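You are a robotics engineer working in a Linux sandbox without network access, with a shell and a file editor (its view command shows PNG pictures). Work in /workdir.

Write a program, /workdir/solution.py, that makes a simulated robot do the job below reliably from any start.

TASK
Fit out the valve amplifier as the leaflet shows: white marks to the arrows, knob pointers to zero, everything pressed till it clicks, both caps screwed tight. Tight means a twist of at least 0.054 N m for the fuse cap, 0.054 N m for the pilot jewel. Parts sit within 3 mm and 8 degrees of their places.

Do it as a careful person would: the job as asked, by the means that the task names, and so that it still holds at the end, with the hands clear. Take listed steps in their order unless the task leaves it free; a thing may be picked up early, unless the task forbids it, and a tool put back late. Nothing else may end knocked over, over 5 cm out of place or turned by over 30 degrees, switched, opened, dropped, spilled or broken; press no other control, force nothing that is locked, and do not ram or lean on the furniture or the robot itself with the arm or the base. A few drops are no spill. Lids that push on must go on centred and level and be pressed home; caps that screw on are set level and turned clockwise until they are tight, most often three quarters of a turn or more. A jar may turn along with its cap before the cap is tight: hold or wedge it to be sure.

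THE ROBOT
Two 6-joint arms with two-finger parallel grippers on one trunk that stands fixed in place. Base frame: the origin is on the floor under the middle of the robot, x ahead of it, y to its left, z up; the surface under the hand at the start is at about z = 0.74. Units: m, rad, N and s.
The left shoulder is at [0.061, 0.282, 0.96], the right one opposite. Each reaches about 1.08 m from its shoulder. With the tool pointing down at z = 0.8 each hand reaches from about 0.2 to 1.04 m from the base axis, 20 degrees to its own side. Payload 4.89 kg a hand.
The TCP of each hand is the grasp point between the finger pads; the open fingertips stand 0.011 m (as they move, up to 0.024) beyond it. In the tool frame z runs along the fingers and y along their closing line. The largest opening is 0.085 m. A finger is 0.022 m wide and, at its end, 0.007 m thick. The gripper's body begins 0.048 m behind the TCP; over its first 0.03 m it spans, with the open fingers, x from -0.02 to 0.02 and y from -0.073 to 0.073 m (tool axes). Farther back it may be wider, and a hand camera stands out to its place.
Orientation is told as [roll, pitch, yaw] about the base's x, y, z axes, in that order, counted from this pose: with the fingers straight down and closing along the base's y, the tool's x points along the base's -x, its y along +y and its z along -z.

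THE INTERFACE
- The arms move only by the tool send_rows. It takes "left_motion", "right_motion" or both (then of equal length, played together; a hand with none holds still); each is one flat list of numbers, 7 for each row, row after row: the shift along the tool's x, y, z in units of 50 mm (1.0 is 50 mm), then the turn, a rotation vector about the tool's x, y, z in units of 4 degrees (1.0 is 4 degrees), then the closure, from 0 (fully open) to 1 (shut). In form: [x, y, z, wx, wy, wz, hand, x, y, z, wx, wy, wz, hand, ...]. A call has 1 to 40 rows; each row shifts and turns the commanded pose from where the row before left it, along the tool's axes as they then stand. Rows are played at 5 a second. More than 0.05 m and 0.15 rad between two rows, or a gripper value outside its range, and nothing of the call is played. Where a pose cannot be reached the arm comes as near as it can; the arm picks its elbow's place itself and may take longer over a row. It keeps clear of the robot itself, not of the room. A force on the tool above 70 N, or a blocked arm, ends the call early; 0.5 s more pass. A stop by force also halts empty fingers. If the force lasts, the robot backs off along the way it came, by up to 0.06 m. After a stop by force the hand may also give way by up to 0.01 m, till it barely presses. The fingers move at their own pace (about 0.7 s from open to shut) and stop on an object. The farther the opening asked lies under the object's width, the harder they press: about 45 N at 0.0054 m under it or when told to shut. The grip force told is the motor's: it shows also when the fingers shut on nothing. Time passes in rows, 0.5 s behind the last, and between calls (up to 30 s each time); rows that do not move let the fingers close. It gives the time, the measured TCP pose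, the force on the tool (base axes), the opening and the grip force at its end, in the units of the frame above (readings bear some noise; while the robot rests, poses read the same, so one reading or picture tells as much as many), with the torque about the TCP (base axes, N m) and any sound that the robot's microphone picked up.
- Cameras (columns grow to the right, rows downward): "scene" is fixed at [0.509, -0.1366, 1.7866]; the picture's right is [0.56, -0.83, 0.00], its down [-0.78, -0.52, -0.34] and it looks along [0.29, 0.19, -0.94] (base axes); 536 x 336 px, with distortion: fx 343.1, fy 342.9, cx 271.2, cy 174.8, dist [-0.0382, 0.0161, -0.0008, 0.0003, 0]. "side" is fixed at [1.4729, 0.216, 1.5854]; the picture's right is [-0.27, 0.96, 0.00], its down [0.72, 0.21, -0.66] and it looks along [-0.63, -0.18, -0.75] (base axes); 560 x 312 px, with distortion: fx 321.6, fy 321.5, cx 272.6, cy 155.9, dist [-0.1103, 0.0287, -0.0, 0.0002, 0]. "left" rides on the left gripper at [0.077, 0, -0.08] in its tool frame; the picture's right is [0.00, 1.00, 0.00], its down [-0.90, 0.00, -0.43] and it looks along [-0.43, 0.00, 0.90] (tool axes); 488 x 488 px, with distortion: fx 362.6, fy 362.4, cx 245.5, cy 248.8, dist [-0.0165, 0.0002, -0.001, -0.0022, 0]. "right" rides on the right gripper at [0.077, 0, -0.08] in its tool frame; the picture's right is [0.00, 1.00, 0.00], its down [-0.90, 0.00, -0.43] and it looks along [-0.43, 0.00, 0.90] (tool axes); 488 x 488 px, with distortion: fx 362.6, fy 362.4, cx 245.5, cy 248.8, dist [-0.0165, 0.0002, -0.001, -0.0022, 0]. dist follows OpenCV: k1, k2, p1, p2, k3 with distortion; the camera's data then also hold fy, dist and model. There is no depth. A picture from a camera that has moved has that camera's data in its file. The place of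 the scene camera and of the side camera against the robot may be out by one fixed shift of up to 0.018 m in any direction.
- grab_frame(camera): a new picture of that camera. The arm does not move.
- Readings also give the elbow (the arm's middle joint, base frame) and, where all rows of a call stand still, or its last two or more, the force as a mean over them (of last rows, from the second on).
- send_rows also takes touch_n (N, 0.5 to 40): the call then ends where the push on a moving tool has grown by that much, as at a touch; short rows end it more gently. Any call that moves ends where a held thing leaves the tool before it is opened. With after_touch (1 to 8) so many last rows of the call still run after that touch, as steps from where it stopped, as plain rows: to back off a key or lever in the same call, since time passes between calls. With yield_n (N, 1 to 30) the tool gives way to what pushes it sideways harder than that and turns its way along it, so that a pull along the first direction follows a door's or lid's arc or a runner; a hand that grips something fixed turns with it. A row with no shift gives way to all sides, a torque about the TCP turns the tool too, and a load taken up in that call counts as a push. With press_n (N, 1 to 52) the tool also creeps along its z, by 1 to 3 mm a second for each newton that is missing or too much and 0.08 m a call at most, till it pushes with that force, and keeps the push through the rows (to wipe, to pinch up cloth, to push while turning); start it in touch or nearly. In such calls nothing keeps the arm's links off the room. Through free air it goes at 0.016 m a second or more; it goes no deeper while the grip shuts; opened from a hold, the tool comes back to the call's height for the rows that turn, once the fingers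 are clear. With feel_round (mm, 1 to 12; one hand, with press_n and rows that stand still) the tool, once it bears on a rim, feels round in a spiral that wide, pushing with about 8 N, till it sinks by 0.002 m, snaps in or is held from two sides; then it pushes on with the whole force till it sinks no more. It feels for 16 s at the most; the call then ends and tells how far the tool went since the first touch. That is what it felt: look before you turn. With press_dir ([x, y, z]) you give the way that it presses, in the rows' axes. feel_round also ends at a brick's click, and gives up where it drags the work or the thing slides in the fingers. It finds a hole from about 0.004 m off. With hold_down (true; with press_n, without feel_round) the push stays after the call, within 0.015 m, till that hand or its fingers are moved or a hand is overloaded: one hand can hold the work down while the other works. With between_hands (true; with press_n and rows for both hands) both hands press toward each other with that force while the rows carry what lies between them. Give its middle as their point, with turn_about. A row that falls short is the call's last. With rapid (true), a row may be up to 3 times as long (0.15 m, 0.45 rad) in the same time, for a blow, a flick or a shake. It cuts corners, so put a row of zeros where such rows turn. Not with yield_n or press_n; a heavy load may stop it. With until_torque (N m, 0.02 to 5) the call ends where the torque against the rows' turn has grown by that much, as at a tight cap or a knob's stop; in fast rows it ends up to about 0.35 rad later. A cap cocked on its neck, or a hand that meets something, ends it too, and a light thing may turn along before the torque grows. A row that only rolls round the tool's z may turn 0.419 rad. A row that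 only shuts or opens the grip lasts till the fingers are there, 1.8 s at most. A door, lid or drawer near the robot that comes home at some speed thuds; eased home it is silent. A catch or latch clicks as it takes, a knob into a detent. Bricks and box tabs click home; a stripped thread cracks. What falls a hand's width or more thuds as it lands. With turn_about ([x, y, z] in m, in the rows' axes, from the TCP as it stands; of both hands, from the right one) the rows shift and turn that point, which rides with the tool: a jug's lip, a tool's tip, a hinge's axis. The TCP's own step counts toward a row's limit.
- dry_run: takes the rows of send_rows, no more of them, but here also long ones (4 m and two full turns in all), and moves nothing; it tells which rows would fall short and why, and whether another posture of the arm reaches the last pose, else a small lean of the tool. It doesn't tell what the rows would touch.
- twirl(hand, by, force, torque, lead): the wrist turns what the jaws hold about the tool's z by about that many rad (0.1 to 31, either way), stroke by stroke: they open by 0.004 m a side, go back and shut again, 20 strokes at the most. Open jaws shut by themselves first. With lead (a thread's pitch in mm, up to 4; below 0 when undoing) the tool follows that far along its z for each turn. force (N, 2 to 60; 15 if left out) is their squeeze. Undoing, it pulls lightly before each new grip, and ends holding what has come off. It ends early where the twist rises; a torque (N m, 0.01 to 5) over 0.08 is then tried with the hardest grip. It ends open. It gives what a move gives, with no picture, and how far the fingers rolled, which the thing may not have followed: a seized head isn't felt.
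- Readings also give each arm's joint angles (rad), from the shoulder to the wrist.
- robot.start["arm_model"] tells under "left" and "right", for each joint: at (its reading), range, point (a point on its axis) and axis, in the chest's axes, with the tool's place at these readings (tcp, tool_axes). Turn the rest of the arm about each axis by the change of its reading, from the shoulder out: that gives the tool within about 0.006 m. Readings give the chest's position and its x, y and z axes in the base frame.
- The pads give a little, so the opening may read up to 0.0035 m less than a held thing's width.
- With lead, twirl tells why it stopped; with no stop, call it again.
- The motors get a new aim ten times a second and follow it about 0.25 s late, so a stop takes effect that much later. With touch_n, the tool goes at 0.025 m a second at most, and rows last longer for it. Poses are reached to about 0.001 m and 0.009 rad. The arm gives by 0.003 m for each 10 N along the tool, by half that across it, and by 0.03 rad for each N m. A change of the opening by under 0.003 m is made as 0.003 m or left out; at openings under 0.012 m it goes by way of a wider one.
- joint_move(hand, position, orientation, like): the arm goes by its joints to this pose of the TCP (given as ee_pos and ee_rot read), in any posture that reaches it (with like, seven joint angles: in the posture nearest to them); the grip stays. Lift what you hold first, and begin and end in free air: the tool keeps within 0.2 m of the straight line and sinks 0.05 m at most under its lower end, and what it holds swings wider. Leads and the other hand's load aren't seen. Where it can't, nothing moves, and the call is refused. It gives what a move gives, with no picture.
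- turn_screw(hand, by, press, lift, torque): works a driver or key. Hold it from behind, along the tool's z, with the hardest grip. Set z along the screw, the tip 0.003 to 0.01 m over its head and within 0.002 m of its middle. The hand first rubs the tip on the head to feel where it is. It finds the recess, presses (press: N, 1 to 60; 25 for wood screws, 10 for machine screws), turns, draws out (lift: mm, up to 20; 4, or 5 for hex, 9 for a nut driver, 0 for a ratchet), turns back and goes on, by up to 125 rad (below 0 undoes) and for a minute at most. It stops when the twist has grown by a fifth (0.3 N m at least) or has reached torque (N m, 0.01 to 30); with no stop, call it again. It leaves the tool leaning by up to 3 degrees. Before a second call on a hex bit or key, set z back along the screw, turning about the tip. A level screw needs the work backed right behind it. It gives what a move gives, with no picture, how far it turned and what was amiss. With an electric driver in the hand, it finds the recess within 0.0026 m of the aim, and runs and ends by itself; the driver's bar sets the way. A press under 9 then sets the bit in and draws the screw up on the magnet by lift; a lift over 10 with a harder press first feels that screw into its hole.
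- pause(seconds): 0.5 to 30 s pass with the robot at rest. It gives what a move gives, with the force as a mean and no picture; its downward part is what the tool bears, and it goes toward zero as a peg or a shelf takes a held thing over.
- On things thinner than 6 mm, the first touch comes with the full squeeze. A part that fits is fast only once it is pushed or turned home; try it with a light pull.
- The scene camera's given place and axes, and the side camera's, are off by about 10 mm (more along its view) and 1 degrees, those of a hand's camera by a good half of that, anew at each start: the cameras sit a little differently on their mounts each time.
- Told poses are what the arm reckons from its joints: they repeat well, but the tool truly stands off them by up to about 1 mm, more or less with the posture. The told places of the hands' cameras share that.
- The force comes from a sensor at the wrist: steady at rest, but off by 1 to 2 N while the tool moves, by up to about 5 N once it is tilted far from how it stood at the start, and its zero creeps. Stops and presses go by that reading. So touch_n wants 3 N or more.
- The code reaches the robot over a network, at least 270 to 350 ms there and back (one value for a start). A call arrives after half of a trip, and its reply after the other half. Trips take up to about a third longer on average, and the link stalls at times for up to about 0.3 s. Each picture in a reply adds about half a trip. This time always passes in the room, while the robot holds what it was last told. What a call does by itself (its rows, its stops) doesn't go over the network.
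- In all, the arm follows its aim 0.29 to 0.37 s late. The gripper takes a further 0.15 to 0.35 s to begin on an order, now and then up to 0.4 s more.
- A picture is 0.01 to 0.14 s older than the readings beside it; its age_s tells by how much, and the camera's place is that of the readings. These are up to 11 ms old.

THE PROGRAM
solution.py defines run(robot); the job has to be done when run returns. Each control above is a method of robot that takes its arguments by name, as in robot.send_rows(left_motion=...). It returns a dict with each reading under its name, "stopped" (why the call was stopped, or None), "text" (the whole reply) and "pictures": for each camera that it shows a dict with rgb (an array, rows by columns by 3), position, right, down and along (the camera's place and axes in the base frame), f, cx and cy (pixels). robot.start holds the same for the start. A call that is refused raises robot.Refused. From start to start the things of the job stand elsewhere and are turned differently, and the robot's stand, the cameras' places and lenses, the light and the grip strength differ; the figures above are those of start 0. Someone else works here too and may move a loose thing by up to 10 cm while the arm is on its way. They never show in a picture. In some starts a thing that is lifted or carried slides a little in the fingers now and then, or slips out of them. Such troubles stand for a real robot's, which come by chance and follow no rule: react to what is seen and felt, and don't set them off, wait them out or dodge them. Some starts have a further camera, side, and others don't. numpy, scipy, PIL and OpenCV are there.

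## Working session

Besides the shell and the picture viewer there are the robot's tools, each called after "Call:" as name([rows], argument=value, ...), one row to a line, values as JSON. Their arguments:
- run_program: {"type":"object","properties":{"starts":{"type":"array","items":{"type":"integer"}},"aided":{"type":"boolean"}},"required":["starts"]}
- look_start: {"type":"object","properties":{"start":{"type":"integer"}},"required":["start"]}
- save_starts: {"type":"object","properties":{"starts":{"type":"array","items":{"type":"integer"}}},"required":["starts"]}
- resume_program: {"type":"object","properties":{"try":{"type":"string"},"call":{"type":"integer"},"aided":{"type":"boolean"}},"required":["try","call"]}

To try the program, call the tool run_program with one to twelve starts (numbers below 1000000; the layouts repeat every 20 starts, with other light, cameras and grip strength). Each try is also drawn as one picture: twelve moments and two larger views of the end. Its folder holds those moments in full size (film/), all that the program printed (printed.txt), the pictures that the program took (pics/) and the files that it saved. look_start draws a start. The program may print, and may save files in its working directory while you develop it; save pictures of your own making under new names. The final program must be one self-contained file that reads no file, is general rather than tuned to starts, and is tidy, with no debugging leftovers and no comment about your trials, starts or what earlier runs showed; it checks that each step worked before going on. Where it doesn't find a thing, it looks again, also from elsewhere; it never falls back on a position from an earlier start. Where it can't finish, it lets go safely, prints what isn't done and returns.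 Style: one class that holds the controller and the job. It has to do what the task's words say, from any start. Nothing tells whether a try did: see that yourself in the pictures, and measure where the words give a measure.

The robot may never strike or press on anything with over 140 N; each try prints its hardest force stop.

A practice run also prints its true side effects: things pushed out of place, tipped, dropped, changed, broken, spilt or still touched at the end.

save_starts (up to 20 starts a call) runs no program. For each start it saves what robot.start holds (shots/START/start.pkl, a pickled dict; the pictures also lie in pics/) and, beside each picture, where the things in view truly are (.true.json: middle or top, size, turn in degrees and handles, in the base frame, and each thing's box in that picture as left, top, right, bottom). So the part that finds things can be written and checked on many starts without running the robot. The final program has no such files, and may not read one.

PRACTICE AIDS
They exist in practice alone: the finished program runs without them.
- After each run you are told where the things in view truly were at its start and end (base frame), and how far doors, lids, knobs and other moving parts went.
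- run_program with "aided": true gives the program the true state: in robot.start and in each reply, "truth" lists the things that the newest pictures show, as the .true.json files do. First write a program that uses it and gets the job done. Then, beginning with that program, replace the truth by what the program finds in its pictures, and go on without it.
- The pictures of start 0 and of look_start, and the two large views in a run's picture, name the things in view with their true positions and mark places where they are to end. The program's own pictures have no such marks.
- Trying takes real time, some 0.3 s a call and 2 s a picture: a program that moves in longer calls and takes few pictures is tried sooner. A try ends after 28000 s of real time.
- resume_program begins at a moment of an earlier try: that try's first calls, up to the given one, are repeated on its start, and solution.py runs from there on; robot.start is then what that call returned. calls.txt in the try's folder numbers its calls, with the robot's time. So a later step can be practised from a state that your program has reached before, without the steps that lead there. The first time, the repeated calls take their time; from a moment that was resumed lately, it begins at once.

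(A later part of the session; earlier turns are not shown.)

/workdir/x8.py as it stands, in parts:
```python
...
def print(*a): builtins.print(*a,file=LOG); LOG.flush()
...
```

```bash
cd /workdir; cat runs/012_start0/log.txt | cut -c1-160 | grep -v '^$' | awk 'NR<=3||/^\[/||/pause/{print;next}{print substr($0,1,42)}' | paste -sd' ' | sed 's/   err/ e/g; s/  */ /g' | cut -c1-4200; cat > lg.sh <<'EOF'
cat runs/$1_start$2/log.txt | grep -v '^STOP' | sed -e 's/gf=[0-9.]*//' -e 's/stopped in row.*got/TOUCH/' -e 's/t=[0-9.]* //' -e 's/  */ /g' | tr -d '\n' | sed -e 's/=====/\n=====/g' -e 's/\(touch\|feel\|press\|over\|turn\|pull\|twirl\) p=/\n \1 p=/g' | cut -c1-${3:-330}
EOF
echo; bash lg.sh 012 1; bash lg.sh 012 2 260 | sed 's/T=\[[^]]*\]//'
```

```text
[1. 0. 0.] [ 0.5 0.6 0.6 0.6 1.7 1.6 1.6 1.6 1.6 0.8 0.8 0.8 -0.5 -0.5 -0.4 -0.4 -1.2 -1.5 -1.5 -1.5 -0.6 -0.7 -0.7 0.3] [0. 1. 0.] [ 0. 0.7 0.7 1.4 1.3 2.1 2.1 1.1 1.1 1.1 0.8 -0.3 -0.3 -0.3 -0.3 -1.1 -1.6 -1.5 -1.5 -1.5 -0.6 -0.8 -0.8 0.8] [0. 0. 1.] [ 0.4 -0.1 1. 0.6 1.7 1.3 1.3 1.3 0.3 0.7 -0.3 0. 0. -1.1 -1. -1. -2.1 -2. -2. -2. -0.9 -1. -1. -0.1] e 0 [-0.3823 -0.2128 -0.4416] [0. e 1 [-0.0823 -0.0128 0.7584] [0. e 0 [ 0.6093 -0.2722 0.2496] [0.1147 e 1 [0.4093 0.2278 0.4496] [0. 0. 0.] e 2 [-0.3907 -0.2722 0.5496] [0. e 3 [-0.3907 -0.1722 -0.5504] [0. e 4 [0.4093 0.4278 0.2496] [0. 0. e 5 [-0.3907 -0.1722 0.2496] [0. e 0 [ 0.0967 -0.1905 -0.8465] [0. e 1 [ 0.2967 -0.0905 0.4535] [0. e 2 [-0.4033 0.8095 0.4535] [0. e 3 [ 0.0967 0.0095 -0.6465] [0. e 0 [ 0.139 -0.2914 0.0765] [0.0001 e 1 [ 0.039 -0.3914 -0.1235] [0. e 2 [-0.561 0.6086 -0.3235] [0. e 3 [ 0.739 0.1086 -0.2235] [0. e 4 [-0.261 -0.5914 -0.0235] [0. e 5 [-0.061 0.8086 -0.1235] [0. e 0 [ 0.3834 -0.5203 0.2746] [-0.000 e 1 [-0.0166 0.3797 0.1746] [0. e 2 [-0.0166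 0.2797 0.1746] [0. e 3 [-0.0166 0.2797 0.1746] [0. e 4 [-0.3166 -1.2203 -0.5254] [0. e 5 [ 0.1834 0.8797 -0.4254] [0. e 0 [ 0.4002 -0.0236 0.2195] [ 0.114 e 1 [ 0.3002 -0.0236 0.4195] [0. 0. e 2 [-0.4998 -0.6236 0.2195] [0. e 3 [-0.3998 -0.4236 0.0195] [0. e 4 [0.4002 0.3764 0.1195] [0. 0. e 5 [0.4002 0.3764 0.1195] [0. 0. pause t=139.1 p=[788.6 139. 901.8] r=[ 0. 0. -0.1] F=[0.2, -0.3, -0.6] T=[0.05, 0.03, 0.0] w=0.0853 gf=0.2 [] [ 0.0764 0. -0.0797] [1. 0. 0.] [ 0.5 0.5 1.2 1. 1. 1. 1. 1. 1. 1. 1. 1. -0.4 -0.4 -0.4 -0.4 -0.4 -0.4 -0.4 -0.4 -0.4 -0.4 -0.4 -0.4] [0. 1. 0.] [ 0.3 0.8 0.6 0.6 0.6 0.6 0.6 0.6 0.7 0.6 0.6 0.6 -0.3 -0.3 -0.3 -0.8 -0.8 -0.8 -0.8 -0.8 -0.8 -0.8 -0.2 -0.2] [0. 0. 1.] [ 0.3 0.3 1.6 1.5 1.5 1.5 1.5 1.5 1.5 1.5 0.4 0.5 0.4 0.5 -0.2 -0.4 -0.4 -0.4 -0.4 -0.4 -0.4 -0.4 -0.4 0.8] e 0 [-0.2823 -0.0128 -0.7416] [-0.055 e 1 [-0.1823 -0.4128 0.5584] [-0.055 e 2 [-0.2823 -0.6128 -0.4416] [-0.055 e 3 [0.0177 0.8872 0.3584] [-0.0553 e 4 [-0.0823 0.6872 0.1584] [-0.055 e 5 [ 0.7177 -0.2128 0.3584] [-0.055 e 0 [-0.5907 0.1278 -0.7504] [0. e 1 [-0.5907 -0.0722 -0.4504] [-0.110 e 2 [ 0.5093 -0.3722 0.2496] [-0.110 e 3 [ 0.5093 -0.3722 0.4496] [-0.110 e 4 [0.0093 0.5278 0.3496] [-0.1107 e 5 [-0.0907 0.5278 -0.8504] [-0.110 e 0 [-0.1033 -0.2905 -0.1465] [-0.110 e 1 [-0.2033 -0.1905 -0.1465] [-0.110 e 2 [-0.2033 -0.1905 -0.1465] [-0.110 e 3 [-0.2033 -0.1905 -0.1465] [-0.110 e 4 [0.5967 0.5095 0.7535] [-0.1107 e 5 [-0.3033 -0.0905 -0.1465] [-0.110 e 0 [ 0.139 -0.1914 0.4765] [-0.110 e 1 [ 0.139 -0.1914 -0.3235] [-0.110 e 2 [ 0.139 -0.1914 -0.3235] [-0.110 e 3 [-0.561 0.8086 0.7765] [-0.110 e 4 [ 0.039 -0.2914 -0.6235] [-0.110 e 5 [ 0.139 -0.1914 0.4765] [-0.110 e 0 [ 0.2834 0.2797 -0.3254] [-0.110 e 1 [ 0.2834 0.2797 -0.1254] [-0.110 e 2 [-0.4166 -0.2203 -0.1254] [-0.110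 e 3 [-0.4166 -0.2203 -0.1254] [-0.110 e 4 [ 0.3834 0.2797 -0.4254] [-0.110 e 5 [0.4834 0.0797 0.9746] [-0.1107 e 0 [-0.5998 0.3764 -0.3805] [0. e 1 [-0.1998 -0.2236 -0.3805] [-0.110 e 2 [-0.1998 -0.2236 0.7195] [-0.110 e 3 [ 0.6002 0.2764 -0.0805] [-0.110 e 4 [0.5002 0.0764 0.1195] [-0.1107 e 5 [-0.1998 -0.4236 0.2195] [-0.110 pause t=283.2 p=[857.3 128. 900.9] r=[ 0.1 -15.1 0. ] F=[0.3, 0.9, -0.3] T=[-0.12, 0.04, -0.02] w=0.0853 gf=0.0 [] [ 0.0762 0.0005 -0.0797]


===== can (2.5, 0) 0 22 4grip p=[840.1 264.8 820.1] r=[ 0. -15. -11.] F=[-0.3, 0.7, -0.2] T=[-0.06, -0.03, 0.01] w=0.0344 []
 over p=[840.3 110.2 888.5] r=[ -0.1 -14.8 -0.1] F=[-0.3, 0.2, -1.5] T=[-0.04, -0.08, 0.02] w=0.0344 [] TRUE can cap [840 110 856] -90 0 | can cap [840 405 787] -112 0
 touch p=[840.7 109.8 879.3] r=[ -0.1 -14.8 -0.1] F=[-0.1, -0.2, 0.0] T=[0.01, -0.09, 0.04] w=0.0344 ["TOUCH"] above seat 13.3
 feel p=[837.6 110.6 866. ] r=[ -0.1 -14.7 0. ] F=[0.1, 0.3, 1.2] T=[-0.01, -0.07, 0.04] w=0.0344 ['the left tool went since the first touch: [-0.003, 0.001, -0.0134]', 'heard: snap', 'stopped in row 8 (left hand): it sank and bears again, or is held from two sides; the commanded pose is now the measured one'] above seat 0.0 TRU
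===== can (0, 3) 0 22 4grip p=[840.1 404.6 820.1] r=[ -0.1 -14.9 -21.9] F=[0.0, 0.8, -0.7] T=[-0.15, -0.04, -0.02] w=0.0344 []
 over p=[838.2 172.4 887.5] r=[ 0.1 -14.8 -0.1] F=[-0.1, 0.2, -0.8] T=[-0.02, -0.05, 0.0] w=0.0344 [] TRUE can cap [837 110 833] -90 0 | can cap [838 172 855] -91 0
 touch p=[838.5 171. 878.2] r=[ 0. -14.9 0. ] F=[-0.7, -2.5, 0.1] T=[-0.12, -0.11, 0.03] w=0.0344 ["TOUCH"] above seat 12.2
 feel p=[838.2 170.2 866.3] r=[ 0.7 -14.9 -0.1] F=[-1.6, 0.6, 0.9] T=[-0.06, -0.08, 0.01] w=0.0344 ['the left tool went since the first touch: [-0.0002, -0.0012, -0.0108]', 'heard: snap', 'stopped in row 8 (left hand): it sank and bears again, or is held from two sides; the commanded pose is now the measured one'] above seat 0.3
===== input (-2.5, 2.5) 0 22 4grip p=[840.1 334.8 808.4] r=[ 0.1 -14.9 -6.1] F=[0.0, 0.2, -0.6] T=[-0.05, -0.04, 0.02] w=0.0344 []
 over p=[835.9 52.3 875.8] r=[ 0. -15. -0.1] F=[-0.7, 0.0, -1.5] T=[-0.01, -0.11, 0.02] w=0.0344 [] TRUE input t [835 52 848] -90 2
 touch p=[836.2 52.5 867.5] r=[ 0. -15. -0.1] F=[-0.4, -0.4, -0.3] T=[0.06, -0.11, 0.03] w=0.0344 ["TOUCH"] above seat 13.5
 feel p=[837.4 50.4 854.4] r=[ -0.4 -16.7 0. ] F=[0.6, 0.4, 0.1] T=[-0.1, -0.01, 0.0] w=0.0344 ['the left tool went since the first touch: [0.0013, -0.002, -0.0131]', 'stopped in row 8 (left hand): it sank and bears again, or is held from two sides; the commanded pose is now the measured one'] above seat 0.4 TRUE input t [837 50
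 press p=[837.3 50.4 854.3] r=[ -0.4 -17. 0. ] F=[-4.0, 2.4, 20.9] T=[0.09, 0.13, 0.0] w=0.0344 [] above seat 0.3
 press p=[837.4 50.4 854.3] r=[ -0.4 -17.1 0. ] F=[-4.5, 2.6, 21.0] T=[0.07, 0.04, 0.02] w=0.0344 [] above seat 0.3
 press p=[837.4 50.4 854.3] r=[ -0.4 -17.1 0. ] F=[-3.8, 2.5, 21.0] T=[0.07, 0.11, 0.03] w=0.0344 [] above seat 0.3 TRUE input t [838 50 826] -91 0 TRUE input t [838 50 826] -91 0
===== power (2.5, -1) 0 22 4grip p=[925.5 264.8 841.2] r=[ -0.3 -29.7 15.1] F=[-0.8, 0.4, -1.6] T=[-0.03, -0.24, 0.0] w=0.0368 []
 over p=[920.9 -51.2 909.7] r=[ -0.2 -29.9 0.1] F=[-0.5, 0.7, -2.1] T=[-0.11, -0.19, -0.02] w=0.0368 [] TRUE power v [921 -52 870] -89 0 | power v [925 335 802] -89 0
 touch p=[920.8 -51.2 900.2] r=[ -0.2 -29.9 0.1] F=[-0.4, 0.5, -1.0] T=[-0.08, -0.19, 0.0] w=0.0368 ["TOUCH"] above seat 13.2
 feel p=[918.4 -50.4 887.5] r=[ 0.2 -29.2 0. ] F=[-2.7, 2.4, -1.0] T=[-0.03, -0.18, 0.0] w=0.0368 ['the left tool went since the first touch: [-0.0022, 0.0007, -0.0128]', 'heard: snap', 'stopped in row 8 (left hand): it sank and bears again, or is held from two sides; the commanded pose is now the measured one'] above seat 0.5 T

===== can (0, 0) 15 22 0grip p=[839.6 265.6 819.9] r=[ 0.1 -15.1 -10.9] F=[-0.3, -0.2, 0.7]  w=0.0344 []
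 over p=[837.8 110.7 887.6] r=[ -0.2 -15.1 15. ] F=[-0.1, 0.0, 0.1]  w=0.0344 [] TRUE can cap [838 112 855] -75 0 | can cap [840 405 787] -112 0
 touch p=[837.6 111.3 877.7] r=[ -0.3 -15.1 15.1] F=[0.1, 0.1, 0.3]  w=0.0344 ["TOUCH"] above seat 11.7
 press p=[839.2 110.3 873. ] r=[ -0.5 -15.6 15.1] F=[0.5, -0.3, 21.7]  w=0.0344 [] above seat 7.0
 press p=[839.6 110.5 872.8] r=[ -0.5 -15.7 15.1] F=[2.2, 0.0, 20.2]  w=0.0344 [] above seat 6.8
 press p=[839.7 110.7 872.6] r=[ -0.5 -15.8 15.1] F=[1.5, -0.3, 21.7]  w=0.0344 [] above seat 6.6 TRUE can cap [840 111 841] -75 5 | can cap [840 405 787] -112 0 TRUE can cap [842 112 841] -74 8 | can cap [840 405 787] -112 0
===== can (0, 0) 25 22 0grip p=[839.8 404.7 819.7] r=[ 0.1 -14.8 -22.1] F=[-0.2, -0.4, 0.5]  w=0.0344 []
 over p=[838. 169.9 888.2] r=[ 0.2 -14.9 24.7] F=[-0.7, -0.3, -0.5]  w=0.0344 [] TRUE can cap [842 112 841] -74 9 | can cap [838 171 856] -66 0
 touch p=[837.7 169.6 877. ] r=[ 0.2 -14.8 24.6] F=[-0.7, -0.1, 0.5]  w=0.0344 ["TOUCH"] above seat 11.0
 press p=[839.3 169.8 873.3] r=[ 0.2 -15.5 25.1] F=[-1.8, 2.2, 21.1]  w=0.0344 [] above seat 7.3
 press p=[839.5 169.9 873.2] r=[ 0.2 -15.5 25.1] F=[-0.8, 2.4, 21.4]  w=0.0344 [] above seat 7.2
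 press p=[839.6 170. 873.2] r=[ 0.2 -15.5 25.1] F=[-0.8, 2.3, 21.0]  w=0.0344 [] above seat 7.2 TRUE can cap [843 112 841] -74 10 | can cap [840 171 841] -65 4 TRUE can cap [843 112 841] -74 11 | can cap [841 171 841] -65 7
===== input (0, 0) 10 22 0grip p=[840. 335.1 807.7] r=[ 0. -14.9 -6.1] F=[-0.4, 0.6, 0.7]  w=0.0344 []
 over p=[837.8 50.2 875.3] r=[ -0.1 -15.2 9.9] F=[-0.3, 0.0, -0.4]  w=0.0344 [] TRUE input t [839 51 848] -80 0
 touch p=[838. 50. 865.3] r=[ -0.2 -15.1 9.9] F=[-1.5, -0.6, 0.3]  w=0.0344 ["TOUCH"] above seat 11.3
 press p=[837. 49.3 853.8] r=[ -0.2 -15.6 10. ] F=[-8.2, 0.3, 20.9]  w=0.0344 [] above seat -0.2
 press p=[836.9 49.2 853.6] r=[ -0.2 -15.6 9.9] F=[-8.6, 0.4, 20.5]  w=0.0344 [] above seat -0.4
 press p=[837. 49.2 853.6] r=[ -0.2 -15.5 9.9] F=[-10.6, -0.1, 21.3]  w=0.0344 [] above seat -0.4 TRUE input t [838 50 827] -80 0eased p=[837.4 49.4 853.7] r=[ -0.4 -15. 9.9] F=[-1.8, -2.6, -0.1] T=[-0.2, 0.1, -0.04] w=0.0344 []
 turn p=[837.3 49.5 853.7] r=[ -0.2 -15. 6.8] F=[-3.5, -3.5, -0.7]  w=0.0344 [] TRUE input t [838 50 827] -83 1
 turn p=[837.5 49.2 853.8] r=[ 0. -14.9 3.7] F=[-4.2, -2.5, -0.3]  w=0.0344 [] TRUE input t [838 50 827] -86 1
 turn p=[837.3 49.7 853.8] r=[ -0.5 -15. 1. ] F=[-3.7, -4.6, 0.8]  w=0.0344 [] TRUE input t [838 50 827] -89 1
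 pull p=[837.5 49.6 853.7] r=[ -0.4 -14.9 1. ] F=[-3.7, -2.6, -0.5]  w=0.0344 []
 pull p=[837.4 49.9 854.9] r=[ -0.5 -14.9 1. ] F=[-2.6, -4.4, -2.8]  w=0.0344 []
 pull p=[837.9 49.8 856.6] r=[ -0.4 -14.9 1. ] F=[-3.5, -2.9, -1.3]  w=0.0344 []
 pull p=[837.7 49.7 858.2] r=[ -0.6 -14.9 1. ] F=[-3.0, -3.7, -2.8]  w=0.0344 []
 pull p=[837.8 49.6 859.7] r=[ -0.4 -14.9 1. ] F=[-3.0, -2.8, -1.7]  w=0.0344 []
 pull p=[838. 49.7 861.3] r=[ -0.5 -14.8 1. ] F=[-3.2, -3.1, -1.3]  w=0.0344 []
 pull p=[838. 50.1 863.3] r=[ -0.6 -14.9 1. ] F=[-2.9, -4.1, -1.8]  w=0.0344 []
 pull p=[839.1 50.4 865.6] r=[ -0.2 -15.2 1. ] F=[-0.7, -0.8, -0.2]  w=0.0344 []
 pull p=[839. 50.5 866.9] r=[ -0.2 -15.2 1. ] F=[0.3, -0.5, -0.5]  w=0.0344 []
 pull p=[839.1 50.2 868. ] r=[ -0.2 -15.2 1. ] F=[-0.3, 0.1, -0.4]  w=0.0344 [] TRUE input t [839 51 841] -88 1
 press p=[837.5 49.6 853.7] r=[ -0.1 -15.5 1. ] F=[-6.4, -0.7, 20.3]  w=0.0344 []
 press p=[837.3 49.6 853.4] r=[ -0.1 -15.3 0.9] F=[-8.1, -1.1, 21.1]  w=0.0344 []
 press p=[837.3 49.6 853.4] r=[ -0.1 -15.3 0.9] F=[-8.3, -1.1, 20.8]  w=0.0344 [] TRUE input t [838 50 826] -88 0
```

```bash
cd /workdir; cat > lg.py <<'EOF'
import sys,re
for s in sys.argv[2:]:
    print('#### start',s,end='')
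    for l in open(f'runs/{sys.argv[1]}_start{s}/log.txt'):
        l=l.strip()
        if l.startswith('STOP'): continue
        m=re.match(r'(\S+)\s+t=\S+ p=\[(.*?)\] r=\[(.*?)\] F=\[(.*?)\] T=\[(.*?)\] w=(\S+) gf=\S+ (.*)',l)
        if m:
            txt=m[7]; txt=re.sub(r'stopped in row.*?as the tool got','TOUCH',txt); txt=re.sub(r'the (left|right) tool went since the first touch','went',txt); txt=re.sub(r'; the commanded pose is now the measured one|stopped in row \d+ \(\w+ hand\): |[\'"]','',txt)
            if m[1] in('grip','over'): continue
            print('\n ',m[1],*m[2].split(),'yaw',m[3].split()[2],'F',m[4].replace(' ',''),'Tz',m[5].split()[2],txt if txt!='[]' else '',end='')
        elif l.startswith('====='): print('\n'+l,end='')
        else: print(' ',re.sub(r'\s+',' ',l.replace('above seat','dz')),end='')
    print()
EOF
python lg.py 012 4 6 7 8 10 | cut -c1-230; grep -A14 '^preamp grip' runs/011_start3/log.txt | grep -E '^press|pressed' | cut -c1-190 | sed 's/T=\[[^]]*\]//'
```

```text
#### start 4
===== bulb (0.6, 0) 0 14 3  TRUE pilot b [771 119 832] -90 1
  touch 770.2 119.6 846.6 yaw 0. F -0.1,-0.3,0.6 Tz 0.02 [TOUCH]  dz 8.1
  feel 769. 119.9 838.1 yaw 0. F -1.1,0.0,1.2 Tz 0.0 [went: [-0.0009, 0.0005, -0.0084], heard: snap, it sank and bears again, or is held from two sides]  dz -0.4  TRUE pilot b [769 120 812] -90 1  TRUE pilot b [769 120 812] -90 1 
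===== mains (0.6, 0) 0 30 3  TRUE
  touch 770.3 170.5 858.2 yaw 0. F 0.0,0.1,0.3 Tz 0.01 [TOUCH]  dz 14.7
  feel 770.1 170.2 842.7 yaw 0. F -3.6,0.4,3.4 Tz 0.01 [went: [0.0001, -0.0002, -0.0148], it sank and bears again, or is held from two sides]  dz -0.8  TRUE
  press 770.9 170.1 840. yaw 0. F -7.6,2.0,27.6 Tz 0.01   dz -3.5
  press 771.7 169.9 836.9 yaw 0. F -4.3,1.1,28.1 Tz 0.0   dz -6.6
  press 771.7 169.9 836.9 yaw 0. F -5.2,1.4,28.9 Tz 0.0   dz -6.6  TRUE mains f [770 170 813] -90 3  TRUE mains f [769 170 813] -90 0
===== knob (0.6, 0) 0 22 3  TRUE
  touch 769.6 59.7 840.9 yaw 0.2 F -0.5,0.0,1.0 Tz 0.01 [TOUCH]  dz 10.4
  feel 768.7 59.6 831.1 yaw 0.1 F -0.7,-0.2,1.7 Tz 0.01 [went: [-0.001, 0.0, -0.0098], heard: snap, it sank and bears again, or is held from two sides]  dz 0.6  TRUE  TRUE  TRUE
===== knob (0, 0.6) 0 22 3  TRUE
  touch 769.6 0.5 840.6 yaw 0.4 F -0.4,-0.1,0.5 Tz 0.01 [TOUCH]  dz 10.1
  feel 769.1 -0.3 830.3 yaw 0. F 0.3,-0.7,0.9 Tz -0.02 [went: [-0.0008, -0.0007, -0.0101], heard: snap, it sank and bears again, or is held from two sides]  dz -0.2  TRUE  TRUE  TRUE
#### start 6
===== bulb (1.2, 0) 0 14 3  TRUE pilot b [771 120 832] -90 1
  touch 770.6 119.7 847.4 yaw 0. F 0.4,-0.5,0.3 Tz 0.0 [TOUCH]  dz 8.9
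  feel 769.7 119.9 838.5 yaw 0. F -0.4,0.2,2.1 Tz 0.02 [went: [-0.0011, -0.0002, -0.0091], heard: snap, it sank and bears again, or is held from two sides]  dz 0.0  TRUE pilot b [769 120 812] -90 2  TRUE pilot b [769 120 812] -90 
===== mains (1.2, 0) 0 14 3  TRUE
  touch 771.9 170.2 858.6 yaw 0. F 1.2,-0.5,1.3 Tz 0.0 [TOUCH]  dz 15.1
  feel 769.8 169.5 842.3 yaw 0. F -0.1,0.5,1.3 Tz 0.01 [went: [-0.0019, -0.0008, -0.0162], it sank and bears again, or is held from two sides]  dz -1.2  TRUE
  press 769.8 169.4 842.2 yaw 0. F -3.6,1.3,13.8 Tz 0.01   dz -1.3
  press 769.9 169.3 842.1 yaw 0. F -3.2,0.9,13.4 Tz 0.01   dz -1.4
  press 769.9 169.3 842.1 yaw 0. F -3.9,1.2,13.3 Tz 0.0   dz -1.4  TRUE mains f [770 169 813] -90 1  TRUE mains f [770 170 813] -90 0
===== knob (1.2, 0) 0 22 3  TRUE
  touch 770.2 60.4 841.3 yaw -0.2 F -0.1,-0.1,1.3 Tz -0.01 [TOUCH]  dz 10.8
  feel 769. 59.6 830. yaw -0.3 F -0.8,0.4,2.4 Tz 0.02 [went: [-0.0016, -0.0007, -0.011], heard: snap, it sank and bears again, or is held from two sides]  dz -0.5  TRUE  TRUE  TRUE
===== knob (0, 1.2) 0 22 3  TRUE
  touch 770.3 0.5 839.7 yaw 0.1 F -0.2,-0.2,0.3 Tz 0.0 [TOUCH]  dz 9.2
  feel 769.5 -0.3 829.5 yaw 0.1 F -1.3,-0.1,1.6 Tz -0.02 [went: [-0.0008, -0.001, -0.0101], heard: snap, it sank and bears again, or is held from two sides]  dz -1.0  TRUE  TRUE  TRUE
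#### start 7
===== bulb (2.2, 0) 0 14 3  TRUE pilot b [772 119 832] -90 0
  touch 771.4 119.4 847.9 yaw 0.1 F -0.5,-0.1,1.9 Tz 0.02 [TOUCH]  dz 9.4
  feel 768.7 119.8 837.8 yaw 0.1 F 0.9,0.1,1.4 Tz 0.0 [went: [-0.0026, 0.0003, -0.01], heard: snap, it sank and bears again, or is held from two sides]  dz -0.7  TRUE pilot b [769 120 812] -90 0  TRUE pilot b [769 120 812] -90 0  
===== mains (2.2, 0) 0 14 3  TRUE
  touch 771.7 169.9 858.9 yaw 0. F -0.1,0.2,1.1 Tz 0.01 [TOUCH]  dz 15.4
  feel 768.4 169.4 842.6 yaw 0. F 0.0,0.7,1.7 Tz -0.02 [went: [-0.0032, -0.0008, -0.016], it sank and bears again, or is held from two sides]  dz -0.9  TRUE
  press 768.8 169.3 842.5 yaw 0. F -2.2,0.9,14.0 Tz -0.02   dz -1.0
  press 769.2 169.2 842.7 yaw 0. F -1.8,1.2,13.6 Tz -0.01   dz -0.8
  press 769.4 169.3 842.7 yaw 0. F -3.2,1.4,13.8 Tz -0.02   dz -0.8  TRUE mains f [770 169 813] -90 1  TRUE mains f [769 170 813] -90 0
===== knob (2.2, 0) 0 22 3  TRUE
  touch 771.7 59.8 841.9 yaw 0.2 F -0.3,0.0,0.8 Tz 0.01 [TOUCH]  dz 11.4
  feel 768.5 59.5 830.5 yaw 0.1 F -0.1,-0.5,2.1 Tz 0.01 [went: [-0.0031, -0.0002, -0.0112], heard: snap, it sank and bears again, or is held from two sides]  dz 0.0  TRUE  TRUE  TRUE
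===== knob (0, 2.2) 0 22 3  TRUE
  touch 770.7 1.8 841.8 yaw 0.1 F -0.2,0.0,0.5 Tz 0.03 [TOUCH]  dz 11.3
  feel 769.1 -0.6 830.4 yaw 0.1 F -0.8,-0.3,1.9 Tz 0.02 [went: [-0.0013, -0.0024, -0.0112], heard: snap, it sank and bears again, or is held from two sides]  dz -0.1  TRUE  TRUE  TRUE
#### start 8
===== knob (0, 0) 10 22 0  TRUE
  touch 769.8 60. 840.7 yaw 10.1 F 0.1,-0.2,1.1 Tz 0.02 [TOUCH]  dz 10.2
  press 770. 60.5 834.9 yaw 10.1 F -2.8,0.2,15.1 Tz 0.02   dz 4.4
  press 770. 60.5 834.7 yaw 10.1 F -4.6,-1.1,21.0 Tz 0.0   dz 4.2
  press 769.9 60.5 834.6 yaw 10.1 F -4.7,-1.1,21.1 Tz 0.01   dz 4.1  TRUE
  eased 770. 60.5 834.6 yaw 10.1 F 0.8,2.3,2.4 Tz 0.0 
  turn 769.9 60.3 834.7 yaw 7. F 0.7,2.8,2.8 Tz 0.03   TRUE
  turn 769.9 60.5 834.7 yaw 4.2 F -0.3,0.8,2.9 Tz 0.02   TRUE
  turn 770. 60.2 834.8 yaw 1. F 0.7,2.4,2.6 Tz 0.01   TRUE
  pull 770.1 60.2 834.8 yaw 1. F 0.0,0.5,0.8 Tz 0.0 
  pull 770.1 60.2 834.9 yaw 1.1 F 0.0,-0.1,-4.3 Tz 0.0 
  pull 770.1 60.3 835.1 yaw 1.1 F -0.4,-0.2,-7.6 Tz 0.0 
  pull 770.3 59.8 840.2 yaw 1. F -0.3,-0.1,0.0 Tz 0.0 
  pull 770.2 59.7 841.9 yaw 1.1 F 0.0,0.1,0.0 Tz 0.01 
  pull 770.2 59.6 842.7 yaw 1.1 F -0.2,0.3,-0.3 Tz 0.01 
  pull 770. 59.5 844.9 yaw 1.1 F -0.3,0.0,-0.3 Tz 0.0 
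  pull 770.2 59.6 845.7 yaw 1.1 F 0.1,0.2,-0.4 Tz 0.0 
  pull 770.1 59.6 848. yaw 1.1 F 0.1,-0.2,-0.4 Tz 0.0 
  pull 770.1 59.5 848.9 yaw 1.1 F -0.2,0.1,-0.2 Tz 0.01   TRUE
  press 770. 60.3 834.8 yaw 1.1 F -5.7,-3.1,21.8 Tz 0.02 
  press 769.9 60.3 834.6 yaw 1.1 F -5.0,-1.3,21.5 Tz 0.04 
  press 769.9 60.3 834.3 yaw 1.1 F -4.8,-1.4,21.4 Tz 0.02   TRUE
===== knob (0, 0) 25 22 0  TRUE
  touch 770.2 0.4 839.9 yaw 24.6 F -0.5,-0.2,0.9 Tz 0.01 [TOUCH]  dz 9.4
  press 771.5 1.2 838.2 yaw 24.7 F -2.4,0.1,20.1 Tz 0.01   dz 7.7
  press 770.7 1.1 834.9 yaw 24.7 F -4.1,-0.7,21.5 Tz 0.02   dz 4.4
  press 770.6 1.1 834.7 yaw 24.7 F -4.5,-1.1,21.4 Tz 0.03   dz 4.2  TRUE  TRUE
#### start 10
===== preamp (-2.5, 0) 0 22 4  TRUE preamp [836 49 859] -90 0 | preamp [ 925 -295 791] -113 0 | preamp [ 925 -365 791] -113 0
  touch 835.9 49.7 880.3 yaw -0.3 F 0.9,1.3,0.5 Tz -0.05 [TOUCH]  dz 10.3
  feel 836.1 49.8 870.2 yaw 0.2 F 0.7,0.3,3.2 Tz -0.03 [went: [0.0005, 0.0, -0.0083], heard: snap, it sank and bears again, or is held from two sides]  dz 0.2  TRUE preamp [836 50 837] -89 0 | preamp [ 925 -295 791] -113 0 | pream
===== shield (3, 1) 0 22 4  TRUE valve s [841 51 930] -90 0 | valve s [ 840 -295 791] -90 0 | valve s [ 840 -365 791] -90 0
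  touch 841.9 50.7 947.9 yaw 0. F 0.6,1.6,0.0 Tz -0.08 [TOUCH]  dz 69.9
  feel 840. 49.1 878.5 yaw -0.1 F -1.5,1.5,1.3 Tz -0.07 [went: [-0.0011, -0.0016, -0.0322], heard: snap, it sank and bears again, or is held from two sides]  dz 0.5  TRUE valve s [838 49 840] -90 2 | valve s [ 840 -295 791] -90 0 
press8       t=304.4 p=[837.3  49.5 876.7] r=[  0.1 -12.3  -0.1] F=[-1.3, -1.0, 5.9]  w=0.0281 gf=40.1 []
press22      t=306.9 p=[837.5  49.7 870.5] r=[  0.1 -12.6  -0.2] F=[-3.5, -2.7, 21.7]  w=0.0281 gf=39.9 ['heard: snap']
press8       t=347.6 p=[838.4 -10.7 875.9] r=[  0.1 -11.9   0. ] F=[-0.8, -1.0, 6.7]  w=0.0283 gf=39.7 []
press22      t=350.2 p=[838.7 -10.4 869.8] r=[  0.  -12.2   0. ] F=[-3.8, -2.1, 22.9]  w=0.0283 gf=39.9 ['heard: snap']
   TRUE preamp pressed [838. -10. 837.] -90.0 0 rel [ -0.7   0.4 -32.8] w 0.0283
press8       t=389.3 p=[837.2 -70.  879.4] r=[  0.  -12.    0.2] F=[-2.7, -2.2, 7.3]  w=0.0281 gf=40.0 []
press22      t=391.8 p=[837.5 -69.9 869.3] r=[  0.2 -12.5   0.2] F=[-4.1, -2.3, 20.0]  w=0.0281 gf=39.5 ['heard: snap']
   TRUE preamp pressed [838. -70. 837.] -77.0 1 rel [  0.5  -0.1 -32.3] w 0.0281
```

```bash
cd /workdir; python lg.py 012 11 | cut -c1-230
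```

```text
#### start 11
===== jewel (1.5, 0) 0 4 0  TRUE pilot j [772 120 846] -90 1
  touch 771.9 119.6 836.6 yaw -0.1 F 0.1,0.6,0.8 Tz 0.02 [TOUCH]  dz 2.6
  press 772. 119.5 836.5 yaw 0. F -0.4,0.6,4.4 Tz 0.02   dz 2.5
  press 772.2 119.4 836.5 yaw 0. F -0.3,0.5,4.8 Tz 0.02   dz 2.5
  press 772.3 119.4 836.5 yaw 0. F 0.0,0.2,2.8 Tz 0.01   dz 2.5  TRUE pilot j [772 119 823] -90 1
  twirl 772.6 120.1 833.2 yaw 19.8 F 0.2,-0.4,0.0 Tz 0.01 [fingers rolled: 2.793, strokes: 2, stopped: the grip shut on nothing]  TRUE pilot j [791 152 808] 164 92
  twirl 772.6 120.1 833.2 yaw 19.8 F -0.1,0.1,0.0 Tz 0.01 [fingers rolled: 0.0, strokes: 0, stopped: the jaws are shut, and hold nothing]  TRUE pilot j [791 152 808] 164 92
  twirl 772.6 120.1 833.2 yaw 19.8 F 0.2,-0.2,0.3 Tz 0.01 [fingers rolled: 0.0, strokes: 0, stopped: the jaws are shut, and hold nothing]  TRUE pilot j [791 152 808] 164 92
  turn 772.6 120.1 833.2 yaw 17.8 F -0.1,0.3,0.2 Tz 0.01 
  turn 772.6 120.1 833.2 yaw 15.7 F 0.2,0.0,-0.1 Tz 0.01 
  turn 772.6 120.1 833.2 yaw 13.8 F 0.0,0.0,-0.1 Tz 0.01 
  turn 772.6 120.1 833.2 yaw 11.7 F -0.1,-0.1,0.3 Tz 0.0   TRUE pilot j [791 152 808] 164 92
  turn 772.5 120.1 833.1 yaw 9.9 F 0.0,0.5,0.1 Tz 0.0 
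  turn 772.5 120.1 833.1 yaw 7.8 F -0.1,-0.1,0.1 Tz 0.0 
  turn 772.5 120.1 833.1 yaw 5.8 F 0.2,0.0,0.2 Tz 0.0 
  turn 772.5 120.1 833.1 yaw 3.7 F 0.2,-0.3,0.0 Tz 0.01   TRUE pilot j [791 152 808] 164 92
  turn 772.5 120.1 833.1 yaw 1.8 F 0.3,-0.2,0.2 Tz 0.0 
  turn 772.5 120.1 833. yaw -0.3 F 0.1,0.1,0.2 Tz 0.0 
  turn 772.4 120. 833. yaw -2. F 0.1,-0.1,0.2 Tz 0.02 
  turn 772.4 120. 833. yaw -4.1 F 0.3,-0.3,0.0 Tz 0.01   TRUE pilot j [791 152 808] 164 92
  turn 772.4 120. 833. yaw -6.1 F 0.5,0.2,0.4 Tz 0.02 
  turn 772.4 120. 833. yaw -8.2 F 0.0,0.1,0.2 Tz 0.01 
  turn 772.4 120. 833. yaw -10.2 F 0.1,0.2,-0.1 Tz -0.01 
  turn 772.4 120. 833. yaw -12.3 F 0.5,0.1,0.5 Tz 0.0   TRUE pilot j [791 152 808] 164 92
===== fuse cap (0, 1.5) 0 4 0  TRUE fuse ca [770 172 848] -90 0
  touch 770.5 171.6 844.5 yaw -0.1 F 0.1,-0.1,1.0 Tz 0.0 [TOUCH]  dz 3.5
  press 770.6 171.6 844.4 yaw -0.1 F -0.4,0.3,4.2 Tz -0.01   dz 3.4
  press 770.3 171.5 844.4 yaw -0.1 F -0.5,0.3,4.9 Tz -0.01   dz 3.4
  press 770.4 171.5 844.4 yaw -0.1 F 0.4,0.0,2.9 Tz -0.01   dz 3.4  TRUE fuse ca [770 171 826] -90 0
  twirl 769. 170.2 841. yaw -116.1 F -0.3,0.4,-0.2 Tz -0.01 [fingers rolled: 7.994, strokes: 5]  TRUE fuse ca [769 170 822] 154 0
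  twirl 769.2 169.8 839.9 yaw 16.9 F 0.5,0.4,-0.1 Tz -0.02 [fingers rolled: 4.765, strokes: 4, stopped: the twist at the wrist rose to the torque asked for]  TRUE fuse ca [769 170 821] -121 0
  turn 769.2 169.8 840. yaw 14.8 F 0.6,-0.4,0.1 Tz 0.05 
  turn 769.2 169.7 840. yaw 12.9 F 0.8,0.1,-0.1 Tz 0.05 
  turn 769.2 169.8 840.1 yaw 10.6 F 0.7,-0.1,0.1 Tz 0.02 
  turn 769.3 169.8 840. yaw 8.6 F 1.1,0.1,-0.2 Tz 0.02   TRUE fuse ca [769 170 821] -127 0
  turn 769.3 169.7 840. yaw 6.8 F -0.1,0.2,0.1 Tz 0.0 
  turn 769.4 169.9 840. yaw 4.9 F 0.1,0.0,-0.3 Tz 0.01 
  turn 769.4 169.8 840. yaw 2.9 F 0.5,-0.2,-0.1 Tz 0.03 
  turn 769.4 169.8 840. yaw 0.9 F 0.3,0.4,-0.2 Tz 0.04   TRUE fuse ca [769 170 821] -133 0
  turn 769.4 169.7 840. yaw -0.7 F 0.2,0.0,-0.2 Tz 0.23 
  turn 769.5 169.8 839.9 yaw -2.6 F 0.4,0.1,-0.2 Tz 0.36 
```

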